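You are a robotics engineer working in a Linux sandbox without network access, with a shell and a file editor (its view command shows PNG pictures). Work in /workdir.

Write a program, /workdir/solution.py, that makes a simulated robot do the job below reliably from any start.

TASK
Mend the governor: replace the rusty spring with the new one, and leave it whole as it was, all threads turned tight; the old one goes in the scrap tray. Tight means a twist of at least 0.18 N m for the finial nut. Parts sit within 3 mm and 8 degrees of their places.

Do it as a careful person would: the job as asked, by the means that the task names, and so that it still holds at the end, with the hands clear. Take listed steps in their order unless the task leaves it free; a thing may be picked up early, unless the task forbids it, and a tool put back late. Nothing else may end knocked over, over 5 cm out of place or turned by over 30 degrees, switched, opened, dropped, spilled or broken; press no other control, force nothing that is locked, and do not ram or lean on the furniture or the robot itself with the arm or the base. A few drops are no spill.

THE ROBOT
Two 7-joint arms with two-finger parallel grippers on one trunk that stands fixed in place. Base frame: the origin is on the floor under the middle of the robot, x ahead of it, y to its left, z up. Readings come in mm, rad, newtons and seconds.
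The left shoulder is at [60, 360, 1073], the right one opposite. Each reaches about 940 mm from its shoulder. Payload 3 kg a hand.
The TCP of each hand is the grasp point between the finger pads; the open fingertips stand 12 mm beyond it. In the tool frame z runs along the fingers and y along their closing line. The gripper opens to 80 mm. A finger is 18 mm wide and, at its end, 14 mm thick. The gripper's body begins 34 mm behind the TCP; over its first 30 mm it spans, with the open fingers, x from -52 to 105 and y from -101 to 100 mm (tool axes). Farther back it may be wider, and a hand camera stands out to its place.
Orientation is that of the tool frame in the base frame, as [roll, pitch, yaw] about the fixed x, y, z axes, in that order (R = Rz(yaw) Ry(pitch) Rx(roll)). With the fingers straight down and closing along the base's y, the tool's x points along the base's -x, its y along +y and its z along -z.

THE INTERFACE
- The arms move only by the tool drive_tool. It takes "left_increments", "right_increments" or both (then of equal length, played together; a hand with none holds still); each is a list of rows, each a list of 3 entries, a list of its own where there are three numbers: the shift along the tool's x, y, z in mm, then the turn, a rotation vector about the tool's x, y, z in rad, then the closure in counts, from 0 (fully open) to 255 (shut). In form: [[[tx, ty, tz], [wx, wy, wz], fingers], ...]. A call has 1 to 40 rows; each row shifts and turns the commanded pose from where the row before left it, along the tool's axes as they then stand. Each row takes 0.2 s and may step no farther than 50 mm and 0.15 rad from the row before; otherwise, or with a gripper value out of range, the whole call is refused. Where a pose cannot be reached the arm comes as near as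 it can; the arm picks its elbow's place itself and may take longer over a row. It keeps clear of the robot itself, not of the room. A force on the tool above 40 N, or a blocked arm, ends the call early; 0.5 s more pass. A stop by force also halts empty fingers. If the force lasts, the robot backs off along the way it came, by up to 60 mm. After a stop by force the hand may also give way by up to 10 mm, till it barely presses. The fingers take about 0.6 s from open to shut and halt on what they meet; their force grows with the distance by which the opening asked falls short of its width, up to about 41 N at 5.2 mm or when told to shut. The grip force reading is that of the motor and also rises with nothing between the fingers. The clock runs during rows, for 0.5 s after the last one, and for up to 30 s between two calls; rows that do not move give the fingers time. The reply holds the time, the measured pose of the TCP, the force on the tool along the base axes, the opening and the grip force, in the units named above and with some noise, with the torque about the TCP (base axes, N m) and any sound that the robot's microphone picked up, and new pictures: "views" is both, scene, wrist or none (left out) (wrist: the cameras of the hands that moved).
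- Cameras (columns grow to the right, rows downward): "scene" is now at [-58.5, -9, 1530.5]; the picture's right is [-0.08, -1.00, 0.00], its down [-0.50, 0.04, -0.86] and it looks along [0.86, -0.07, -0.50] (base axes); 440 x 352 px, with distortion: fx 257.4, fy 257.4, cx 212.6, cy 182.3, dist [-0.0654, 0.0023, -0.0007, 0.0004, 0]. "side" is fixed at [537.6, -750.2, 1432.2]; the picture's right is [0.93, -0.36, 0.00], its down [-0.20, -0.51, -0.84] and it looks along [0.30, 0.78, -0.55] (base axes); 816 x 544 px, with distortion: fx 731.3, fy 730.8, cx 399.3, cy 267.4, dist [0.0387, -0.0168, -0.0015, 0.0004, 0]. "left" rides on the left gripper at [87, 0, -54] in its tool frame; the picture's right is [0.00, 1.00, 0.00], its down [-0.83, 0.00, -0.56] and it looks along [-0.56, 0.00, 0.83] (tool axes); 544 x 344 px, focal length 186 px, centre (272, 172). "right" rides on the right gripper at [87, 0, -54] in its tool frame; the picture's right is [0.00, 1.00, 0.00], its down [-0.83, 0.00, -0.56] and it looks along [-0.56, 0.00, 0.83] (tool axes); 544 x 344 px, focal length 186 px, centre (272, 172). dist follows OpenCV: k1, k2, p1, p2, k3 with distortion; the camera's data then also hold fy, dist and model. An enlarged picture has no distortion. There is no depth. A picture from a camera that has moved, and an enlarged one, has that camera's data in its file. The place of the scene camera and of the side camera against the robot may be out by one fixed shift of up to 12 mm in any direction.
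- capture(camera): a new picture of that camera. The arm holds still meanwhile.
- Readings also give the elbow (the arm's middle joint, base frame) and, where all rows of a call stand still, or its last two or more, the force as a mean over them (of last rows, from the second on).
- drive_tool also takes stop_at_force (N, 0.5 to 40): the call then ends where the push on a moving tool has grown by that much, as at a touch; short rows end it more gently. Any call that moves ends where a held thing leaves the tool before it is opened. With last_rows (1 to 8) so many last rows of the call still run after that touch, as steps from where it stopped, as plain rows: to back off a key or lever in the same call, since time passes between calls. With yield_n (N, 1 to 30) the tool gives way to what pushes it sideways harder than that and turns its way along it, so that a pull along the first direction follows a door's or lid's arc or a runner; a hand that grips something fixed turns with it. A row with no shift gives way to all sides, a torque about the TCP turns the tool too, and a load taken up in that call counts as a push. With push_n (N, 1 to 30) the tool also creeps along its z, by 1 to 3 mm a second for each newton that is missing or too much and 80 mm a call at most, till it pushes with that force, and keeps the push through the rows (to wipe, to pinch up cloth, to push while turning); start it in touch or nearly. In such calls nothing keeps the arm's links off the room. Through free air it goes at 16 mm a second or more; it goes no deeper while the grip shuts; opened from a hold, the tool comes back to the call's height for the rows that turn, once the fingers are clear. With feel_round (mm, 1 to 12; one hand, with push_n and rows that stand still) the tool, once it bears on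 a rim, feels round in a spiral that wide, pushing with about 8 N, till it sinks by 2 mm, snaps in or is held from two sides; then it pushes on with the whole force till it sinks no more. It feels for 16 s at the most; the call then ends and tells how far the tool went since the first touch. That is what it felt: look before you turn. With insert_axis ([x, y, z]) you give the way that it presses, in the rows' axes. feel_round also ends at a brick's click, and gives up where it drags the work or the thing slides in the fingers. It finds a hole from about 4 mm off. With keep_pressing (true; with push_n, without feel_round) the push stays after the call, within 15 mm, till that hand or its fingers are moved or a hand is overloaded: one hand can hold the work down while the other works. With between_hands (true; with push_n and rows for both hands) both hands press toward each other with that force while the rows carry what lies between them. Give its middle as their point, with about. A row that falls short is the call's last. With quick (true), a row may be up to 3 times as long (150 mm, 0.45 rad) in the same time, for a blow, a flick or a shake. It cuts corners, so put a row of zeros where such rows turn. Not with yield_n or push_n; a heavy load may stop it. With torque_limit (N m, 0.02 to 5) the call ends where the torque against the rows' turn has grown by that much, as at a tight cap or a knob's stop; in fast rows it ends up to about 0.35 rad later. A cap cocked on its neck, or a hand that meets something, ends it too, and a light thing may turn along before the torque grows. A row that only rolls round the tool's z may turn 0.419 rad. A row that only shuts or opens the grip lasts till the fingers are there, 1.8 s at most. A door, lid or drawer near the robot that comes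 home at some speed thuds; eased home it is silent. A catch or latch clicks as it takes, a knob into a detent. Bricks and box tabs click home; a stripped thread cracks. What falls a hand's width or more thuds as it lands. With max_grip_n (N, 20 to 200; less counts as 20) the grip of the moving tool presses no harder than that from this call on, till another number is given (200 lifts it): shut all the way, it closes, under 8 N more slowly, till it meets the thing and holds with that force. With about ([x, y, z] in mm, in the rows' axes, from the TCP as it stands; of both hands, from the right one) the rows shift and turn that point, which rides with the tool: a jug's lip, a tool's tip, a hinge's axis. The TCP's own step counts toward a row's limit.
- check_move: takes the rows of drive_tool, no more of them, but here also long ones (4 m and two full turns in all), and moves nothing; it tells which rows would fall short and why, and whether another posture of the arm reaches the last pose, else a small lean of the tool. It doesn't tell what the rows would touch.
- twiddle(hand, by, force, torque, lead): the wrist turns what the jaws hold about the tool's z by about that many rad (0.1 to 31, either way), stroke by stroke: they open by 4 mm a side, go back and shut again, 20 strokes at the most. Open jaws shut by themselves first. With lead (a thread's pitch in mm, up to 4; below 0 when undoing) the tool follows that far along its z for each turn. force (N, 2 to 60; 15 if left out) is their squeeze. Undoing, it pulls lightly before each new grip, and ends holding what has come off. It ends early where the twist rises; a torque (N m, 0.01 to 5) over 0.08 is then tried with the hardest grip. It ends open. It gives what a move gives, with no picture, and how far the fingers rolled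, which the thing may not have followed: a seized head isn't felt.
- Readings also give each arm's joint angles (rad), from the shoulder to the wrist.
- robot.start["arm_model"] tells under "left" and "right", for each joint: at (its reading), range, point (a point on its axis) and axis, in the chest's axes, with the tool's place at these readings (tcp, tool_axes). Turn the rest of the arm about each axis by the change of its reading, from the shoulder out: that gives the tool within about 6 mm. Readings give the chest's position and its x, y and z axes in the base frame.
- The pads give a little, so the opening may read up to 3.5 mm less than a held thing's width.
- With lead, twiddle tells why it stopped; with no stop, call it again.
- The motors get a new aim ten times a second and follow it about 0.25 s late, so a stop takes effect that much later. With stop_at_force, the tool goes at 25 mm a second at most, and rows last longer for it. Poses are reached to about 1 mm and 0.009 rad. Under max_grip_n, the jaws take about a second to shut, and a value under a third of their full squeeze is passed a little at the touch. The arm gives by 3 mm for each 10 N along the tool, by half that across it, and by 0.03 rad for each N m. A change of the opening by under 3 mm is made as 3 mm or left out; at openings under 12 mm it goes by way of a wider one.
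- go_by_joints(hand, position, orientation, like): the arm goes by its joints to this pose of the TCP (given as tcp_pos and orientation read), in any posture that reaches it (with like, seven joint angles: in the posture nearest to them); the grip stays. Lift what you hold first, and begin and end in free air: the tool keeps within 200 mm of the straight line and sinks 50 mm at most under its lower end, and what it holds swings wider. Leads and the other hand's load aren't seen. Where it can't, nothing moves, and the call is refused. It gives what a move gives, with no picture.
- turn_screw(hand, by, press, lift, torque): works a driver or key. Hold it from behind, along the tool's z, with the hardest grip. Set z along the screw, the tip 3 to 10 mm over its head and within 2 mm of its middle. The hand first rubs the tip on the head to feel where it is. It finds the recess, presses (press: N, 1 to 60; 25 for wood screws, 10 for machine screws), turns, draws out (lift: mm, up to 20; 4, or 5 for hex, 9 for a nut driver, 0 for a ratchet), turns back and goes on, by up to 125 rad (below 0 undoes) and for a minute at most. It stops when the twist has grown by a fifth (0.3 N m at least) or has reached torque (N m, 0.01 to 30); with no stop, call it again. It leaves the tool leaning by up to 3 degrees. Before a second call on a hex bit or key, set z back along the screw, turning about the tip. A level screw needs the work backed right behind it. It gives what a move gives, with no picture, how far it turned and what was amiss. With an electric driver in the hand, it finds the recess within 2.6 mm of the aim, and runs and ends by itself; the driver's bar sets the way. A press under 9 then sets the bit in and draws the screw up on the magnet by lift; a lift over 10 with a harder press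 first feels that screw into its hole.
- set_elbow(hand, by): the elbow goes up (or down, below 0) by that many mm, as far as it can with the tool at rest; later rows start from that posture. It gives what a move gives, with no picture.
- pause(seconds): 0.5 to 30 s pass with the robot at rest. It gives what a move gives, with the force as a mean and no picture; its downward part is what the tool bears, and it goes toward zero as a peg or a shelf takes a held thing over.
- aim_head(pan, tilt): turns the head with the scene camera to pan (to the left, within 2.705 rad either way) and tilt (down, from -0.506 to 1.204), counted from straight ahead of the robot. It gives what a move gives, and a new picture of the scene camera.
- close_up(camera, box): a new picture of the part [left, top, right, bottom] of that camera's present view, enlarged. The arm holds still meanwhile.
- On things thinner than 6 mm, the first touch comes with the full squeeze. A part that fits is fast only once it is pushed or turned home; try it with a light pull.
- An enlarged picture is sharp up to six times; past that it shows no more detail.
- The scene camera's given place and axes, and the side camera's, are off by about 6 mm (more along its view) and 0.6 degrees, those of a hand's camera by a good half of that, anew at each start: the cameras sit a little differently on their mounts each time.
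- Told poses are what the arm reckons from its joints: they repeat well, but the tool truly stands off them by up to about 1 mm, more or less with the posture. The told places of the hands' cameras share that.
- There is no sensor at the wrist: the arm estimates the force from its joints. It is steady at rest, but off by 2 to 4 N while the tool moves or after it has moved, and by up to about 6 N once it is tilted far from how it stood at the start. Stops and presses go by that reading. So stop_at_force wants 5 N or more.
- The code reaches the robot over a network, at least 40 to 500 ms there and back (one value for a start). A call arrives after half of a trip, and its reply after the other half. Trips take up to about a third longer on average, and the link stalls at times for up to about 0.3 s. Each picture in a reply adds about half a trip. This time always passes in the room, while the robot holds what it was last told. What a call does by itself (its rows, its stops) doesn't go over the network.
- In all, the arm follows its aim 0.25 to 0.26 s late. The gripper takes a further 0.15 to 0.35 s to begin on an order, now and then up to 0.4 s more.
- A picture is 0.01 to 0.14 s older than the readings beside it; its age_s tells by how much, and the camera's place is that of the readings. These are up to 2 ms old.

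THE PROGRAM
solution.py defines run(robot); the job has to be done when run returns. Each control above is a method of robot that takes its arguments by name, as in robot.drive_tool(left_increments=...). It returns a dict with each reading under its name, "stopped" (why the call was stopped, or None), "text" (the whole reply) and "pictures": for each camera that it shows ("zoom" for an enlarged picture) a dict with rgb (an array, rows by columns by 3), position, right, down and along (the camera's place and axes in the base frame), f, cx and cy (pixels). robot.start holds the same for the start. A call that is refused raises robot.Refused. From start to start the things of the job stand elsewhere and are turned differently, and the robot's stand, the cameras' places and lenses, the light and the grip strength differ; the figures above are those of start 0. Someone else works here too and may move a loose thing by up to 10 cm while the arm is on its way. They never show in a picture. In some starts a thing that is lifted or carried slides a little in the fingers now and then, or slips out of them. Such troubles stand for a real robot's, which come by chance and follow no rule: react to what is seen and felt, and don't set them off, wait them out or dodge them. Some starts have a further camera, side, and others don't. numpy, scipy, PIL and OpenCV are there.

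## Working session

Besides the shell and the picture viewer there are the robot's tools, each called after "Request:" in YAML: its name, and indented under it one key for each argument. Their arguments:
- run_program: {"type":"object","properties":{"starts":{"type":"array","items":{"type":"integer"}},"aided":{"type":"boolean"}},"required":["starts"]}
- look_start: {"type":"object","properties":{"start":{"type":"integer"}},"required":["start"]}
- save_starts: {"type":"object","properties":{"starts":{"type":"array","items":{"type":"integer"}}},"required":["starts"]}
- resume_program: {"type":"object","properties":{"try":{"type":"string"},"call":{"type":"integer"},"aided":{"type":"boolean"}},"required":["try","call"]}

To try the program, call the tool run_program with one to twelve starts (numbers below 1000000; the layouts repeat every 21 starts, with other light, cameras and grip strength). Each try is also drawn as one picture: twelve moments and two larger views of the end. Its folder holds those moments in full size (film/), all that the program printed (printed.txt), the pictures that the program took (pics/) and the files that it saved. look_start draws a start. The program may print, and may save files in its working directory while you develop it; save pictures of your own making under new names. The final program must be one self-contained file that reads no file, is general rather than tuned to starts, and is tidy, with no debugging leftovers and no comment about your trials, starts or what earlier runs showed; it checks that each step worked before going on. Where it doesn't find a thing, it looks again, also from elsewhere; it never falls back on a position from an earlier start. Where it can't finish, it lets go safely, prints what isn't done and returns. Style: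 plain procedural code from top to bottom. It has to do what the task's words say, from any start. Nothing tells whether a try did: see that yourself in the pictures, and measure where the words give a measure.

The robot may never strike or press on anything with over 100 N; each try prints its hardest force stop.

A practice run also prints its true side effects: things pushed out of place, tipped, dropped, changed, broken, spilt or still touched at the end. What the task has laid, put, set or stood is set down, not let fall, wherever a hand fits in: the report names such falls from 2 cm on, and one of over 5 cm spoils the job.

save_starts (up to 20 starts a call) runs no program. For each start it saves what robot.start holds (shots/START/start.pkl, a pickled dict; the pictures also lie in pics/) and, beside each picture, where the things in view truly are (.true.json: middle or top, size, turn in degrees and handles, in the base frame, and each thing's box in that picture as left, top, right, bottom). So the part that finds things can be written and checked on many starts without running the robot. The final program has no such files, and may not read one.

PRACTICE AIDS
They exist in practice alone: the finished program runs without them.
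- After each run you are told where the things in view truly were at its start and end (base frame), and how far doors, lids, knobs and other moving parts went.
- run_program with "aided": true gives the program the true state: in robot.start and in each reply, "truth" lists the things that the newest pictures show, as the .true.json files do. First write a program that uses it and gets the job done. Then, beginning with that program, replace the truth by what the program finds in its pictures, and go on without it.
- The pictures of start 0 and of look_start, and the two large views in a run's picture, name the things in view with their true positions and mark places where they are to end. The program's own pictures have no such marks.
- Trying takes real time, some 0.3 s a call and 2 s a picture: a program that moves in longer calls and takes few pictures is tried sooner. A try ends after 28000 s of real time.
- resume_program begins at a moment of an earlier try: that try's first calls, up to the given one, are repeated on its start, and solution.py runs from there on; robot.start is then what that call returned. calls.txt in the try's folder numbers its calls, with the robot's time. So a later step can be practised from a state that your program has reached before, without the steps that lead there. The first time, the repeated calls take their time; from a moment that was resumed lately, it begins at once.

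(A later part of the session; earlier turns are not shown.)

```bash
cd /workdir; cat dev/src/40_vision.py dev/src/42_fit.py dev/src/44_map.py
```

```text
# ---------------------------------------------------------------- pictures

def colour_cast(rgb):
    """Bench, floor and walls are grey, so the commonest colour is the camera's own cast."""
    colours = rgb.reshape(-1, 3) + 1.0
    return np.median(colours / colours.mean(1, keepdims=True), axis=0)


def view_of(picture, cast=None, mount=np.eye(4)):
    """A picture with its camera's pose, which mount corrects, and its colours made neutral."""
    pose = pose_at(picture["position"])
    axes = np.column_stack([picture["right"], picture["down"], picture["along"]])
    pose[:3, :3] = Rotation.from_matrix(axes).as_matrix()
    cast = colour_cast(picture["rgb"]) if cast is None else cast
    rgb = cv2.GaussianBlur((picture["rgb"] / cast / 255).astype(np.float32), (0, 0), 0.6)
    return SimpleNamespace(told=pose, pose=pose @ mount, rgb=rgb, cast=cast, covers=[], f=picture["f"],
                           centre=np.array([picture["cx"], picture["cy"]]), dist=picture.get("dist", (0, 0)))


def pixels(view, points):
    local = (points - view.pose[:3, 3]) @ view.pose[:3, :3]
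    flat = local[..., :2] / np.maximum(local[..., 2:], 1.0)
    square = np.minimum((flat ** 2).sum(-1, keepdims=True), 2.0)
    return flat * (1 + view.dist[0] * square + view.dist[1] * square ** 2) * view.f + view.centre


def sampled(image, places, outside=0.0):
    flat = places.reshape(-1, 2)
    values = ndimage.map_coordinates(image, [flat[:, 1], flat[:, 0]], order=1, cval=outside)
    return values.reshape(places.shape[:-1])


def tint(view, colour):
    """How much each pixel is of this colour, from 0 to 1."""
    hsv = cv2.cvtColor(view.rgb + 0.02, cv2.COLOR_RGB2HSV)
    low, high = HUES[colour]
    off = np.abs(wrapped(hsv[..., 0] - (low + high) / 2, 360)) - (high - low) / 2
    return np.clip(1 - off / 6, 0, 1) * np.clip((hsv[..., 1] - 0.15) / 0.35, 0, 1)


def spot_governor(views):
    """The foot of the likeliest brass and copper column on a dark pedestal, and how likely it is."""
    step = 7
    grid = lattice(np.arange(250, 1000, step), np.arange(-550, 550, step), np.arange(650, 1060, step))
    feet = grid[:, :, :-30]

    def layer(volume, bottom, top):
        slices = [volume[:, :, k:k + feet.shape[2]] for k in range(bottom // step, top // step + 1)]
        return np.maximum(np.mean(slices, axis=0), 0)

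    def blurred(image, sigma):
        return cv2.GaussianBlur(image, (0, 0), sigma)

    total = 0
    for view in views:
        warm, grey, places = tint(view, "warm"), view.rgb.mean(2) + 0.01, pixels(view, grid)
        column = sampled(blurred(warm, 1) - blurred(warm, 10), places)
        dark = sampled(np.clip(1 - blurred(grey, 1) / blurred(grey, 15), -0.3, 0.5) * (1 - warm), places)
        score = np.cbrt(layer(dark, 0, 42) * layer(column, 70, 119) * layer(column, 175, 189))
        total = total + ndimage.uniform_filter(ndimage.maximum_filter(score, 3), 3)
    return feet[np.unravel_index(total.argmax(), total.shape)], total.max()


# ---------------------------------------------------------------- laying models over pictures

def sight(view, colour, pieces, covers):
    """A model to be found in a view: its convex pieces of this colour, and those that may hide them."""
    layers = np.dstack([tint(view, colour), view.rgb]).astype(np.float32)
    return SimpleNamespace(view=view, layers=layers, pieces=pieces, covers=covers)


def outline(seen, pose):
    """Points of the model that lie on its free outline in the picture, and the outward normals there."""
    shapes = [carried(pose, piece) for piece in seen.pieces + seen.covers] + seen.view.covers
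    hulls = []
    for shape in shapes:
        flat = pixels(seen.view, shape)
        order = cv2.convexHull(flat.astype(np.float32), returnPoints=False).ravel()
        sides = flat[np.roll(order, -1)] - flat[order]
        lengths = np.linalg.norm(sides, axis=1) + 1e-9
        hulls.append((order, flat[order], sides[:, ::-1] * [1, -1] / lengths[:, None], lengths))
    points, normals = [], []
    for piece, (order, _, outward, lengths) in zip(seen.pieces, hulls):
        run = np.concatenate([[0], np.cumsum(lengths)])
        stops = np.linspace(0, run[-1], int(np.clip(run[-1] / 3, 24, 120)), endpoint=False)
        along = np.column_stack([np.interp(stops, run, column) for column in piece[np.append(order, order[0])].T])
        places = pixels(seen.view, carried(pose, along))
        free = ((places > 3) & (places < np.array(seen.layers.shape[1::-1]) - 4)).all(1)
        for other, corners, sides, _ in hulls:
            if other is not order:
                free &= (places @ sides.T - (corners * sides).sum(1)).max(1) > 1.5
        points.append(along[free])
        normals.append(outward[np.searchsorted(run, stops, "right") - 1][free])
    return np.vstack(points), np.vstack(normals)


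def edges(seen, places, normals, reach):
    """For each place the offset of the best edge along its normal (pixels), and how clear that edge is."""
    step = max(0.6, reach / 12)
    count = int(reach / step) + 4
    offsets = np.arange(-count, count + 1) * step
    lines = (places[:, None] + offsets[:, None] * normals[:, None]).astype(np.float32)
    profiles = cv2.remap(seen.layers, lines[..., 0], lines[..., 1], cv2.INTER_LINEAR, borderMode=cv2.BORDER_REPLICATE)
    drop = ndimage.correlate1d(profiles, [0.2, 0.4, 0.4, 0, -0.4, -0.4, -0.2], axis=1)[:, 3:-3]
    contrast = np.linalg.norm(drop[..., 1:], axis=2) / (profiles[:, 3:-3, 1:].mean(2).mean(1, keepdims=True) + 0.2)
    strength = np.maximum(drop[..., 0] + 0.5 * np.tanh(contrast), 0)
    best = (strength * np.exp(-0.4 * (offsets[3:-3] / reach) ** 2))[:, 1:-1].argmax(1) + 1
    before, peak, after = (strength[np.arange(len(best)), best + k] for k in (-1, 0, 1))
    fraction = np.clip(0.5 * (after - before) / np.maximum(2 * peak - before - after, 1e-6), -1, 1)
    return offsets[3:-3][best] + fraction * step, peak


def fit(sights, place, spread, reaches):
    """The state for which the outlines lie on edges, sought within each reach (mm) in turn.

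    place(state, view) gives the model's pose. The state begins as zeros, and spread says how far
    each entry may be expected to move. Returns it with the share of the outlines that was found.
    """
    free = np.diag(spread)[np.flatnonzero(spread)]
    units, found = np.zeros(len(free)), 0.0
    for reach in reaches:
        errors, rates, weights, slack = [], [], [], []
        for seen in sights:
            view, state = seen.view, units @ free
            pose = place(state, view)
            points, normals = outline(seen, pose)
            if len(points) < 5:
                continue
            places = pixels(view, carried(pose, points))
            scale = view.f / max((carried(pose, points.mean(0)) - view.pose[:3, 3]) @ view.pose[:3, 2], 20)
            offsets, strength = edges(seen, places, normals, max(reach * scale, 2.0))
            nudged = [pixels(view, carried(place(state + nudge, view), points)) for nudge in free / 100]
            rates.append(((np.array(nudged) - places) * normals).sum(2).T * 100 / scale)
            errors.append(offsets / scale)
            weights.append(np.clip(strength / 0.5, 0, 1) ** 2)
            slack.append(np.full(len(points), 0.3 + 0.5 / scale))
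        if not errors:
            return units @ free, 0.0
        errors, rates, weights, slack = (np.concatenate(rows) for rows in (errors, rates, weights, slack))
        step = np.zeros(len(units))
        for width in (1.0, 0.5, 0.25, 0.15):
            trust = weights / (1 + ((errors - rates @ step) / np.maximum(width * reach, slack / 2)) ** 2) ** 2
            trust = trust / (4 * slack) ** 2
            step = np.linalg.solve(rates.T * trust @ rates + np.eye(len(units)), rates.T * trust @ errors - units)
        units += step
        found = np.mean((np.abs(errors - rates @ step) < slack + 0.4) * weights)
    return units @ free, found


def best_pose(name, views, guesses, spread, axes=np.eye(3)):
    """The thing's pose near one of the guesses that suits the views best, and how well it does.

    spread is that of its shifts along the axes and of its turns about them.
    """
    sights = [sight(view, THINGS[name].colour, *shape_of(name)) for view in views]

    def refined(guess, reaches):
        def place(state, view=None):
            pivot = pose_at(middle_of(name, guess))
            return pivot @ pose_at(axes @ state[:3], axes @ state[3:]) @ shifted(guess, -pivot[:3, 3])

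        state, found = fit(sights, place, spread, reaches)
        return place(state), found

    size = 2 if name == "tray" else 1
    rough = sorted((refined(guess, (8 * size, 5 * size, 3 * size)) for guess in guesses), key=lambda trial: -trial[1])
    return max((refined(pose, (3, 2, 1.5, 1)) for pose, _ in rough[:3]), key=lambda trial: trial[1])


def slid_onto_colour(name, views, guesses):
    """The guesses, each slid over the bench to where its pieces meet most of their colour."""
    shifts = lattice(np.arange(-12, 13), np.arange(-12, 13), [0]).reshape(-1, 1, 3) * (3.5 if name == "head" else 1)
    cores = np.array([piece.mean(0) for piece in shape_of(name)[0]])
    images = [cv2.GaussianBlur(tint(view, THINGS[name].colour), (0, 0), 12) for view in views]

    def colour(pose):
        return np.prod([sampled(image, pixels(view, carried(pose, cores) + shifts)) + 0.05
                        for view, image in zip(views, images)], axis=(0, 2))

    return [shifted(pose, shifts[colour(pose).argmax(), 0]) for pose in guesses]


def lying_pose(name, views, spot):
    """How the thing lies near this spot of the bench, and how well the views bear that out."""
    thing = THINGS[name]
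    guesses = [resting(name, spot + 2 * UP, heading, tilt) for tilt in thing.rests
               for heading in range(0, 360 if tilt else thing.period or 1, 20 if thing.period else 30)]
    if name == "head":
        guesses = slid_onto_colour(name, views, guesses)
    pose, found = best_pose(name, views, guesses, [6, 6, 5, 0, 0, 0.3])
    flat = best_pose(name, views, [shifted(pose, (spot[2] - lowest_of(name, pose)) * UP)], [3, 3, 0, 0, 0, 0.1])
    propped = best_pose(name, views, [pose], [2, 2, 2, 0.15, 0.15, 0.1])
    return max((flat, 0.12), ((pose, found), 0.08), (propped, 0), key=lambda trial: trial[0][1] + trial[1])[0]


def rough_governor(views, foot):
    """The governor's foot near this one and the turn of its head, from where the views show brass."""
    grid = foot + lattice(np.arange(-24, 25, 3), np.arange(-24, 25, 3), np.arange(-45, 46, 4)).reshape(-1, 3)
    images = [cv2.GaussianBlur(tint(view, "brass"), (0, 0), 3) for view in views]

    def brass(offset):
        return np.mean([sampled(image, pixels(view, grid + offset)) for view, image in zip(views, images)], axis=0)

    yaws = np.radians(np.arange(0, 120, 6))
    heads = [pose_at(UP * THINGS["head"].seat, UP * yaw) for yaw in yaws]
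    scores = [np.prod([brass(ball) for ball in carried(head, BALL_CENTRES)], axis=0) for head in heads]
    turn, cell = np.unravel_index(np.argmax(scores * brass(UP * SPINDLE_TIP)), (len(yaws), len(grid)))
    return pose_at(grid[cell], UP * (yaws[turn] - np.radians(30)))


def fit_with_camera(views, colour, pieces, covers, pose, spread):
    """Fits a model's place and yaw together with the camera's true seat on the hand."""
    def place(state, view):
        camera = view.told @ pose_at(state[4:7], state[7:])
        return view.pose @ np.linalg.inv(camera) @ pose @ pose_at(state[:3], UP * state[3])

    sights = [sight(view, colour, pieces, covers) for view in views]
    state, found = fit(sights, place, [*spread, 4, 4, 4, 0.005, 0.005, 0.005], (9, 7, 5, 3, 2, 1, 1))
    return pose @ pose_at(state[:3], UP * state[3]), pose_at(state[4:7], state[7:]), found


# ---------------------------------------------------------------- the bench around the governor

def rays(view, places):
    directions = np.column_stack([(places - view.centre) / view.f, np.ones(len(places))]) @ view.pose[:3, :3].T
    return directions / np.linalg.norm(directions, axis=1, keepdims=True)


def marked_points(first, second):
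    """The places of marks that can be followed from one picture to a second, taken close by."""
    one, two = (np.uint8(np.clip(110 * view.rgb.mean(2) / view.rgb.mean(), 0, 255)) for view in (first, second))
    marks = cv2.goodFeaturesToTrack(one, 900, 0.01, 3)
    there = cv2.calcOpticalFlowPyrLK(one, two, marks, None, winSize=(9, 9), maxLevel=3)[0]
    back = cv2.calcOpticalFlowPyrLK(two, one, there, None, winSize=(9, 9), maxLevel=3)[0]
    steady = np.linalg.norm(back - marks, axis=2)[:, 0] < 0.4
    u, v = rays(first, marks[steady, 0]), rays(second, there[steady, 0])
    base, normal = second.pose[:3, 3] - first.pose[:3, 3], np.cross(u, v)
    square = (normal ** 2).sum(1) + 1e-12
    depth = (np.cross(base, v) * normal).sum(1) / square
    good = (square > 0.04 ** 2) & (depth > 0) & (np.abs(normal @ base) / np.sqrt(square) < 0.004 * depth)
    return first.pose[:3, 3] + u[good] * depth[good, None]


def tall_things(pairs, stand):
    """Balls that cover what rises from the bench around the governor, such as the leaflet."""
    points = np.vstack([marked_points(*pair) for pair in pairs])
    distance, height = np.linalg.norm((points - stand[:3, 3])[:, :2], axis=1), points[:, 2] - stand[2, 3]
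    points = points[(distance > 90) & (distance < 520) & (height > 60) & (height < 300)]
    points = points[cKDTree(points).query_ball_point(points, 35, return_length=True) >= 5]
    return np.vstack([balls_at(np.unique(np.round(points / 6), axis=0) * 6, 10.0), board_through(points, stand[2, 3])])


def board_through(points, bench):
    """Balls that fill a flat board, such as the leaflet, on which many of the points lie."""
    if len(points) < 20:
        return np.zeros((0, 4))
    trios = points[np.random.default_rng(0).integers(len(points), size=(400, 3))]
    normals = np.cross(trios[:, 1] - trios[:, 0], trios[:, 2] - trios[:, 0])
    steep = np.linalg.norm(normals[:, :2], axis=1, keepdims=True) > np.abs(normals[:, 2:])
    normals /= np.linalg.norm(normals, axis=1, keepdims=True) + 1e-9
    on_board = steep & (np.abs(np.einsum("tpi,ti->tp", points - trios[:, :1], normals)) < 5)
    marks = points[on_board[on_board.sum(1).argmax()]]
    if len(marks) < 15:
        return np.zeros((0, 4))
    centre = marks.mean(0)
    normal = np.linalg.svd(marks - centre)[2][2]
    across = np.cross(UP, normal) / np.linalg.norm(normal[:2])
    rising = np.cross(normal, across) / np.cross(normal, across)[2]
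    sideways = (marks - centre) @ across
    grid = lattice(np.arange(sideways.min() - 40, sideways.max() + 50, 12), np.arange(0, 280, 11) + bench - centre[2])
    return balls_at(centre + grid @ [across, rising], 10.0)


def seen_from_above(views, images, cells, covers=()):
    """The images' values at these cells, one layer for each view; nan where a view doesn't show the cell."""
    layers = []
    for view, image in zip(views, images):
        image = image.astype(np.float32)
        for cover in chain(view.covers, covers):
            hull = cv2.convexHull(np.int32(np.clip(pixels(view, cover), -9999, 9999).round()))
            cv2.fillConvexPoly(image, hull, float("nan"))
        layers.append(sampled(image, pixels(view, cells), np.nan))
    return np.array(layers)


def share_of(layers):
    return np.nansum(layers, axis=0) / np.maximum(np.isfinite(layers).sum(0), 1.5)


def bench_cells(job, height=0.0):
    steps = np.arange(-390, 391, 3)
    return job.stand[:3, 3] + lattice(steps, steps, [height])[:, :, 0]


def map_bench(job, views):
    """Notes how much bare bench there is around each cell, and where low things lie."""
    cells, covers = bench_cells(job), known_pieces(job)
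    near = np.linalg.norm(cells - job.stand[:3, 3], axis=2) < 170
    greys = seen_from_above(views, [view.rgb.mean(2) for view in views], cells, covers)
    colours = seen_from_above(views, [np.ptp(view.rgb, axis=2) / (view.rgb.max(2) + 0.05) for view in views], cells)
    shades = greys / np.array([np.nanmedian(grey[near]) for grey in greys])[:, None, None]
    plain = np.where(np.isfinite(greys), (colours < 0.14) & (shades > 0.6), np.nan)
    job.bare = 3 * ndimage.distance_transform_edt(ndimage.median_filter(share_of(plain) > 0.45, 3))
    job.clutter = balls_at(cells[::2, ::2][job.bare[::2, ::2] == 0] + 15 * UP, 5.0)


def likely_places(job, name, views, covers):
    """Spots on the bench where these views show the thing's colour; those first where it is new."""
    cells = bench_cells(job, 14)
    shares = (share_of(seen_from_above(each, [tint(view, THINGS[name].colour) for view in each], cells, hidden))
              for each, hidden in ((views, covers), (job.first_views, ())))
    now, before = (ndimage.gaussian_filter(share, 7 if name == "tray" else 2) for share in shares)
    peaks = (now == ndimage.maximum_filter(now, 13)) & (now > 0.08)
    spots, top = cells[peaks][np.argsort((0.8 * before - now)[peaks])], job.stand[:3, 3] + 200 * UP
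    return [spot - 14 * UP for spot in spots if rod_gap(top, 0.93 * spot + 0.07 * top, 0, job.tall) > 0]


def pulley_side(stand, views):
    """Of the three turns of the stand that suit the head, the one with light bolts on a dark plate."""
    greys = [view.rgb.min(2) / np.median(view.rgb) for view in views]
    bolts = BOLTS[:, None] + np.vstack([ring(2, 0, 4), ring(8, 0, 12)])

    def contrast(turn):
        shades = seen_from_above(views, greys, carried(turn, bolts))
        return np.nanmedian(shades[..., :4].mean(2) - np.median(shades[..., 4:], axis=2))

    return max((stand @ pose_at(turn=UP * np.radians(angle)) for angle in (0, 120, 240)), key=contrast)
```

```bash
cd /workdir; cat dev/src/50_motion.py dev/src/55_look.py
```

```text
# ---------------------------------------------------------------- moving

def call(job, control, **arguments):
    reply = getattr(job.robot, control)(**arguments)
    if "t" in reply:
        job.readings = reply
    return reply


def reading(job, name):
    return np.array(job.readings[f"{job.hand}_{name}"], float)


def tool_pose(job):
    return pose_at(reading(job, "tcp_pos"), Rotation.from_euler("xyz", reading(job, "orientation")).as_rotvec())


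def way(start, goal, stride, spin=0.0):
    """Poses in even steps from start to goal; the hand rolls the way round that is nearest to spin."""
    first, last = leaning(-start[:3, 2]), leaning(-goal[:3, 2])
    spin += wrapped(spin_of(goal) - spin_of(start) - spin)
    shift = goal[:3, 3] - start[:3, 3]
    count = int(max(np.linalg.norm(shift) / stride, (abs(spin) + np.linalg.norm(last - first)) / 0.13)) + 1
    return [pose_at(start[:3, 3] + part * shift, first + part * (last - first))
            @ hand_pose((0, 0, 0), np.degrees(spin_of(start) + part * spin), 0)
            for part in np.linspace(0, 1, count + 1)]


def rows_along(job, poses):
    steps = [np.linalg.inv(before) @ after for before, after in zip(poses, poses[1:])]
    return [[step[:3, 3].tolist(), Rotation.from_matrix(step[:3, :3]).as_rotvec().tolist(), job.arm.closure]
            for step in steps]


def drive(job, rows, **options):
    """Plays the rows and returns why they were stopped, or None."""
    for first in range(0, len(rows), 40):
        reply = call(job, "drive_tool", **{f"{job.hand}_increments": rows[first:first + 40]}, **options)
        if reply["stopped"]:
            return reply["stopped"]
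    return None


def move_straight(job, goal, stride=20, **options):
    return drive(job, rows_along(job, way(tool_pose(job), goal, stride)), **options)


def closure_for(opening):
    return int(round(255 * (1 - opening / 80)))


def set_opening(job, opening):
    job.arm.closure = closure_for(opening)
    drive(job, [[[0, 0, 0], [0, 0, 0], job.arm.closure]])


def within_reach(job, poses):
    """Asks the robot whether the arm would follow these poses, which begin at its present one."""
    keep = np.unique(np.linspace(0, len(poses) - 1, 40).round().astype(int))
    reply = job.robot.check_move(**{f"{job.hand}_increments": rows_along(job, [poses[i] for i in keep])})
    return not reply.get(f"{job.hand} hand would fall short")


def way_is_free(job, legs, things):
    """Follows the legs with the arm's model and tries hand, arm and load against the things.

    The first leg, which rises, may be as tight as its start; those that go across keep more room.
    """
    joints, opening, room = reading(job, "joint angles")[None], float(reading(job, "grip_width")), [1.0]
    at_start = clearances(job, legs[0][0], joints[0], opening, things)
    for leg, needed in zip(legs, (np.minimum(at_start, 0) - 1, 6, 6, 6, -1)):
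        for pose in leg[1:]:
            joints, room = postures(job.arm, pose[None], joints, 6, 0.0 if room[0] > 0.15 else 0.7)
            if room[0] < -0.3 or (clearances(job, pose, joints[0], opening, things) < needed).any():
                return False
            if job.held and gap_between(solid_of(job.held, pose @ job.in_hand), things) < np.max(needed):
                return False
    return True


def toward_shoulder(job, point):
    line = (job.arm.points[0] - point) * [1, 1, 0]
    return line / np.linalg.norm(line)


def raised(job, pose, level):
    """The pose lifted to this level at least, and drawn in as far as the arm's length then asks."""
    lifted = shifted(pose, UP * max(level - pose[2, 3], 0))
    before, after = (carried(each, -207 * UP) - job.arm.points[0] for each in (pose, lifted))
    flat_reach = np.sqrt(max(max(790 ** 2, before @ before) - after[2] ** 2, 0))
    return shifted(lifted, max(np.linalg.norm(after[:2]) - flat_reach, 0) * toward_shoulder(job, pose[:3, 3]))


def plan_route(job, goal, onward):
    """Legs that go up, across and down to the goal, no higher than needed; None if there are none."""
    start, things, shoulder = tool_pose(job), solids(job), job.arm.points[0]
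    joints, _ = natural_postures(job.arm, goal[None])
    spin = (joints[0, 6] - reading(job, "joint angles")[6]) * np.sign(job.arm.axes[6, 2])
    spin += wrapped(bearing(goal[:3, 3] - shoulder) - bearing(start[:3, 3] - shoulder))
    lowest = max(min(start[2, 3], goal[2, 3]), job.bench + 100)
    for draw, level in product((0, 100), np.arange(lowest, max(lowest, job.bench + 340) + 1, 30)):
        high = [raised(job, pose, level) for pose in (start, goal)]
        drawn = [shifted(pose, draw * toward_shoulder(job, pose[:3, 3])) for pose in high]
        stops = [start, high[0], *drawn, high[1], goal]
        stride = 20 if job.held or level < job.bench + 280 else 35
        legs = [way(stops[i], stops[i + 1], stride, spin if i == 2 else 0.0) for i in range(5)]
        poses = [start] + [pose for leg in legs + [way(goal, onward, 20)] for pose in leg[1:]]
        if way_is_free(job, legs, things) and within_reach(job, poses):
            return [leg for leg in legs if not np.allclose(leg[0], leg[-1], atol=1e-3)]
    return None


def lift_elbow(job):
    """The elbow drifts aside as the hand rolls; this brings it back up."""
    joints, room = natural_postures(job.arm, tool_pose(job)[None])
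    sunk = arm_chain(job.arm, joints)[1][0, 3] - arm_chain(job.arm, reading(job, "joint angles")[None])[1][0, 3]
    if room[0] > 0 and np.linalg.norm(sunk) > 70 and sunk[2] > 5:
        call(job, "set_elbow", hand=job.hand, by=float(sunk[2]))


def travel(job, goal, onward=None):
    """Goes through free air to the goal, if the arm could go onward from there; tells whether it arrived."""
    lift_elbow(job)
    legs = plan_route(job, goal, goal if onward is None else onward)
    if legs is None:
        return False
    for leg in legs:
        if drive(job, rows_along(job, leg)):
            return False
    return np.linalg.norm(tool_pose(job)[:3, 3] - goal[:3, 3]) < 5


def ranked(job, poses, opening, things, lift=0.0, wishes=0.0):
    """The indices of the poses that the hand can take and rise from, the roomiest first."""
    poses = np.array(poses)
    corners = box_corners(np.concatenate([HAND_BOXES, finger_boxes(opening)])).reshape(-1, 3)
    clear = np.flatnonzero((poses[:, 2, :3] @ corners.T).min(1) + poses[:, 2, 3] > job.bench + 1)
    if not len(clear):
        return []
    poses, wishes = poses[clear], np.broadcast_to(wishes, len(poses))[clear]
    joints, room = natural_postures(job.arm, poses)
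    if lift:
        room = np.minimum(room, postures(job.arm, poses + pose_at(lift * UP) - np.eye(4), joints, 15)[1])
        things = np.vstack([things - [0, 0, drop, 0] for drop in range(0, 121, 15)])
        things = things[things[:, 2] > job.bench]
    gaps = np.array([clearances(job, pose, angles, opening, things).min() if spare > 0.03 else -1.0
                     for pose, angles, spare in zip(poses, joints, room)])
    roll = np.abs(joints[:, 6] - reading(job, "joint angles")[6])
    merit = np.sqrt(np.clip(gaps, 0, 15) / 15) + np.minimum(room, 0.5) * 1.5 - 0.05 * roll + wishes
    return [clear[i] for i in np.argsort(-merit) if gaps[i] > 0]


def take_arm(job, hand):
    job.hand, job.arm = hand, job.arms[hand]


def rest_arm(job):
    """Brings the hand up and back to a place before its own shoulder."""
    side = np.sign(job.arm.points[0, 1])
    if not travel(job, hand_pose(job.arm.points[0] + [330, 20 * side, 190], 180, 0)):
        move_straight(job, raised(job, tool_pose(job), job.bench + 340), 10, stop_at_force=10)


def change_arm(job, hand):
    if hand != job.hand:
        rest_arm(job)
        take_arm(job, hand)


def able_arms(job, ways, *arguments):
    """Changes in turn to each arm for which ways(job, ...) has something to offer, and yields there."""
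    for hand in (job.main, job.helper):
        active = job.hand
        take_arm(job, hand)
        able = next(ways(job, *arguments), None)
        take_arm(job, active)
        if able:
            change_arm(job, hand)
            yield


# ---------------------------------------------------------------- looking with the hand's camera

def eye_of(start, hand):
    """The hand's camera: its told seat on the tool, and the correction to that once it is known."""
    view = view_of(start["pictures"][hand])
    tool = pose_at(start[f"{hand}_tcp_pos"], Rotation.from_euler("xyz", start[f"{hand}_orientation"]).as_rotvec())
    return SimpleNamespace(seat=np.linalg.inv(tool) @ view.told, mount=np.eye(4), cast=view.cast, f=view.f,
                           centre=view.centre)


def camera_at(job, tool):
    eye = job.eyes[job.hand]
    return SimpleNamespace(pose=tool @ eye.seat @ eye.mount, f=eye.f, centre=eye.centre, dist=(0, 0))


def look(job, point=None, span=100):
    """A new view: all that the camera sees, or so many mm round the point, enlarged."""
    eye, tool = job.eyes[job.hand], tool_pose(job)
    if point is None:
        picture = call(job, "capture", camera=job.hand)["pictures"][job.hand]
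    else:
        camera = camera_at(job, tool)
        depth = (point - camera.pose[:3, 3]) @ camera.pose[:3, 2]
        half = eye.centre * np.clip(span / 2 / depth * eye.f / eye.centre[1], 1 / 6, 0.9)
        middle = np.clip(pixels(camera, point), half, 2 * eye.centre - half)
        box = np.concatenate([middle - half, middle + half]).astype(int).tolist()
        picture = call(job, "close_up", camera=job.hand, box=box)["pictures"]["zoom"]
    view = view_of(picture, eye.cast, eye.mount)
    view.covers = list(carried(tool, box_corners(finger_boxes(float(reading(job, "grip_width"))))))
    return view


def circle_over(job, centre, height):
    """Turns the hand over the centre so that its camera faces four ways, and yields at each."""
    toward = toward_shoulder(job, centre)
    sense = np.sign(job.arm.axes[6, 2])
    rolled = np.sign(reading(job, "joint angles")[6] - job.arm.limits[6].mean()) or 1
    for turn in rolled * sense * np.array([135, 45, -45, -135]):
        heading = np.degrees(bearing(toward)) - 45 * sense + turn
        if travel(job, hand_pose(centre + 70 * toward + height * UP, heading, 0)):
            yield


def span_of(name):
    return {"tray": 170, "head": 85}.get(name, 50)


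def two_views(job, name, point, span):
    """Enlarged views of a thing at this point, from two sides that nothing hides."""
    things, views = solids(job, name), []
    heights = (170, 240) if name == "tray" else (90, 150, 230)
    poses = [hand_pose(point + back * toward_shoulder(job, point) + height * UP, heading, 0)
             for back, height, heading in product((0, 70, 150), heights, range(0, 360, 30))]

    def worth(pose):
        camera = camera_at(job, pose)
        eye = camera.pose[:3, 3]
        line = (eye - point) / np.linalg.norm(eye - point)
        across, down = pixels(camera, point) / camera.centre - 1
        if abs(across) > 0.6 or not -0.7 < down < 0.1 or rod_gap(point + 35 * line, eye, 18, things) < 0:
            return -9.0
        apart = min([0.9] + [np.linalg.norm(line + rays(view, pixels(view, point)[None])) for view in views])
        hidden = max(-rod_gap(point + 15 * line, eye, 12, things), 0)
        return 3 * apart - np.linalg.norm(eye - point) / 150 - 2 * abs(line[2] - 0.8) - hidden / 12

    for _ in range(2):
        order = ranked(job, poses, float(reading(job, "grip_width")), solids(job), 0, [worth(pose) for pose in poses])
        if any(travel(job, poses[i]) for i in order[:5]):
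            views.append(look(job, point, span))
    return views


def seen_on_spindle(job, name):
    """Looks whether a part that was lost over the spindle is on it, and notes it if so."""
    seat = seat_of(job, name)
    turns = np.arange(0, 2, 0.35) if name == "head" else [0]
    guesses = [seat @ pose_at(height * UP, turn * UP)
               for height, turn in product(np.arange(0, SPINDLE_TIP - THINGS[name].seat, 7), turns)]
    views = two_views(job, name, middle_of(name, seat), 120)
    pose, found = best_pose(name, views, guesses, [0.5, 0.5, 4, 0.02, 0.02, 0.2])
    if found > SURE and pose[2, 3] > seat[2, 3] - 3:
        job.places[name] = pose
    return name in job.places


def find(job, name, views=()):
    """Seeks a thing, in these views first and then from other places, and notes its pose."""
    job.places.pop(name, None)
    for turn, offset in enumerate(((0, 0, 0), (-60, 90, 30), (-60, -90, 30), (0, 0, 0))):
        if job.lost_over_spindle and seen_on_spindle(job, name):
            return
        views = views or [look(job) for _ in circle_over(job, job.stand[:3, 3] + offset, 300)]
        if len(views) > 2:
            map_bench(job, views)
            for spot in likely_places(job, name, views, known_pieces(job) if turn < 3 else ())[:3]:
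                pose, found = lying_pose(name, two_views(job, name, spot + 14 * UP, 45 + span_of(name)), spot)
                if found > SURE:
                    job.places[name] = pose
                    return
        views = ()
    raise RuntimeError(f"the {name} is nowhere to be seen")


def learn_eye(job, name):
    """Finds how the helping hand's camera sits from a part whose pose is known; forgets that if it is gone."""
    pose = job.places[name]
    views = two_views(job, name, middle_of(name, pose), 110)
    _, mount, found = fit_with_camera(views, THINGS[name].colour, *shape_of(name), pose, [0.5, 0.5, 0.5, 0])
    if found > SURE:
        job.eyes[job.hand].mount = mount
    else:
        del job.places[name]
    return name in job.places


def confirm(job, name):
    """Looks from where the hand is whether the thing is at its noted pose; corrects or forgets that."""
    pose = job.places.pop(name)
    view = look(job, middle_of(name, pose), 30 + span_of(name))
    spread = [0.5, 0.5, 4, 0, 0, 0.1] if on_spindle(job, pose) else [4, 4, 0.3, 0, 0, 0.15]
    job.lost_over_spindle = on_spindle(job, pose)
    pose, found = best_pose(name, [view], [pose], spread)
    if found > SURE - 0.1:
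        job.places[name] = pose
    return name in job.places


def fit_governor(job, views, stand):
    """Finds the whole governor's pose and the seat of the camera that took these views."""
    head, nut = pose_at(UP * THINGS["head"].seat, UP * np.radians(30)), pose_at(UP * THINGS["nut"].seat)
    (balls, hubs), (knobs, _) = shape_of("head"), shape_of("nut")
    pieces = [carried(head, ball) for ball in balls] + [carried(nut, knob) for knob in knobs]
    covers = [carried(head, hub) for hub in hubs] + [drum(13.5, 72, 120), drum(17.5, 64, 72)]
    job.stand, job.eyes[job.hand].mount, found = fit_with_camera(views, "brass", pieces, covers, stand, [5, 5, 10, 0.1])
    job.bench = job.stand[2, 3]
    return found


def survey(job, foot):
    """Measures the governor near this foot and maps the bench; returns the views, or None if it isn't there."""
    job.stand, job.bench, job.tall = pose_at(foot), foot[2], balls_at(foot + 160 * UP, 70)
    pairs, close = [], []
    for _ in circle_over(job, foot, 335):
        high = look(job)
        move_straight(job, shifted(tool_pose(job), -45 * UP))
        pairs.append((high, look(job)))
        close.append(look(job, foot + 150 * UP, 110))
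    if len(pairs) < 3 or fit_governor(job, close, rough_governor([high for high, _ in pairs], foot)) < SURE:
        return None
    views = job.first_views = [view for pair in pairs for view in pair]

    def make_map():
        for view in views:
            view.pose = view.told @ job.eyes[job.hand].mount
        job.stand = pulley_side(job.stand, views)
        job.tall = tall_things(pairs, job.stand)
        job.places = {name: seat_of(job, name) for name in ("rusty spring", "sleeve", "head", "nut")}
        map_bench(job, views)

    make_map()
    for tilt, height in ((0, 250), (48, 240)):
        poses = [hand_pose(job.stand[:3, 3] + height * UP, heading, tilt) for heading in range(0, 360, 10)]
        if any(travel(job, poses[i]) for i in ranked(job, poses, 80, solids(job))[:5]):
            close.append(look(job, job.stand[:3, 3] + 150 * UP))
    fit_governor(job, close, job.stand)
    make_map()
    return views


def find_governor(job):
    """Spots the governor, chooses the arm that suits it and surveys it; looks round if it must."""
    views = [view_of(job.robot.start["pictures"][camera]) for camera in ("scene", "left", "right")]
    for pan in (0.5, -0.5, 0.0):
        foot, _ = spot_governor(views)
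        job.bench = foot[2]
        job.main, job.helper = sorted(job.arms, key=lambda hand: abs(
            np.linalg.norm((foot - job.arms[hand].points[0])[:2]) - 690))
        take_arm(job, job.helper)
        change_arm(job, job.main)
        surveyed = survey(job, foot)
        if surveyed:
            return surveyed
        views.append(look(job))
        rest_arm(job)
        views.append(view_of(call(job, "aim_head", pan=pan, tilt=0.8)["pictures"]["scene"]))
    raise RuntimeError("the governor is nowhere to be seen")
```

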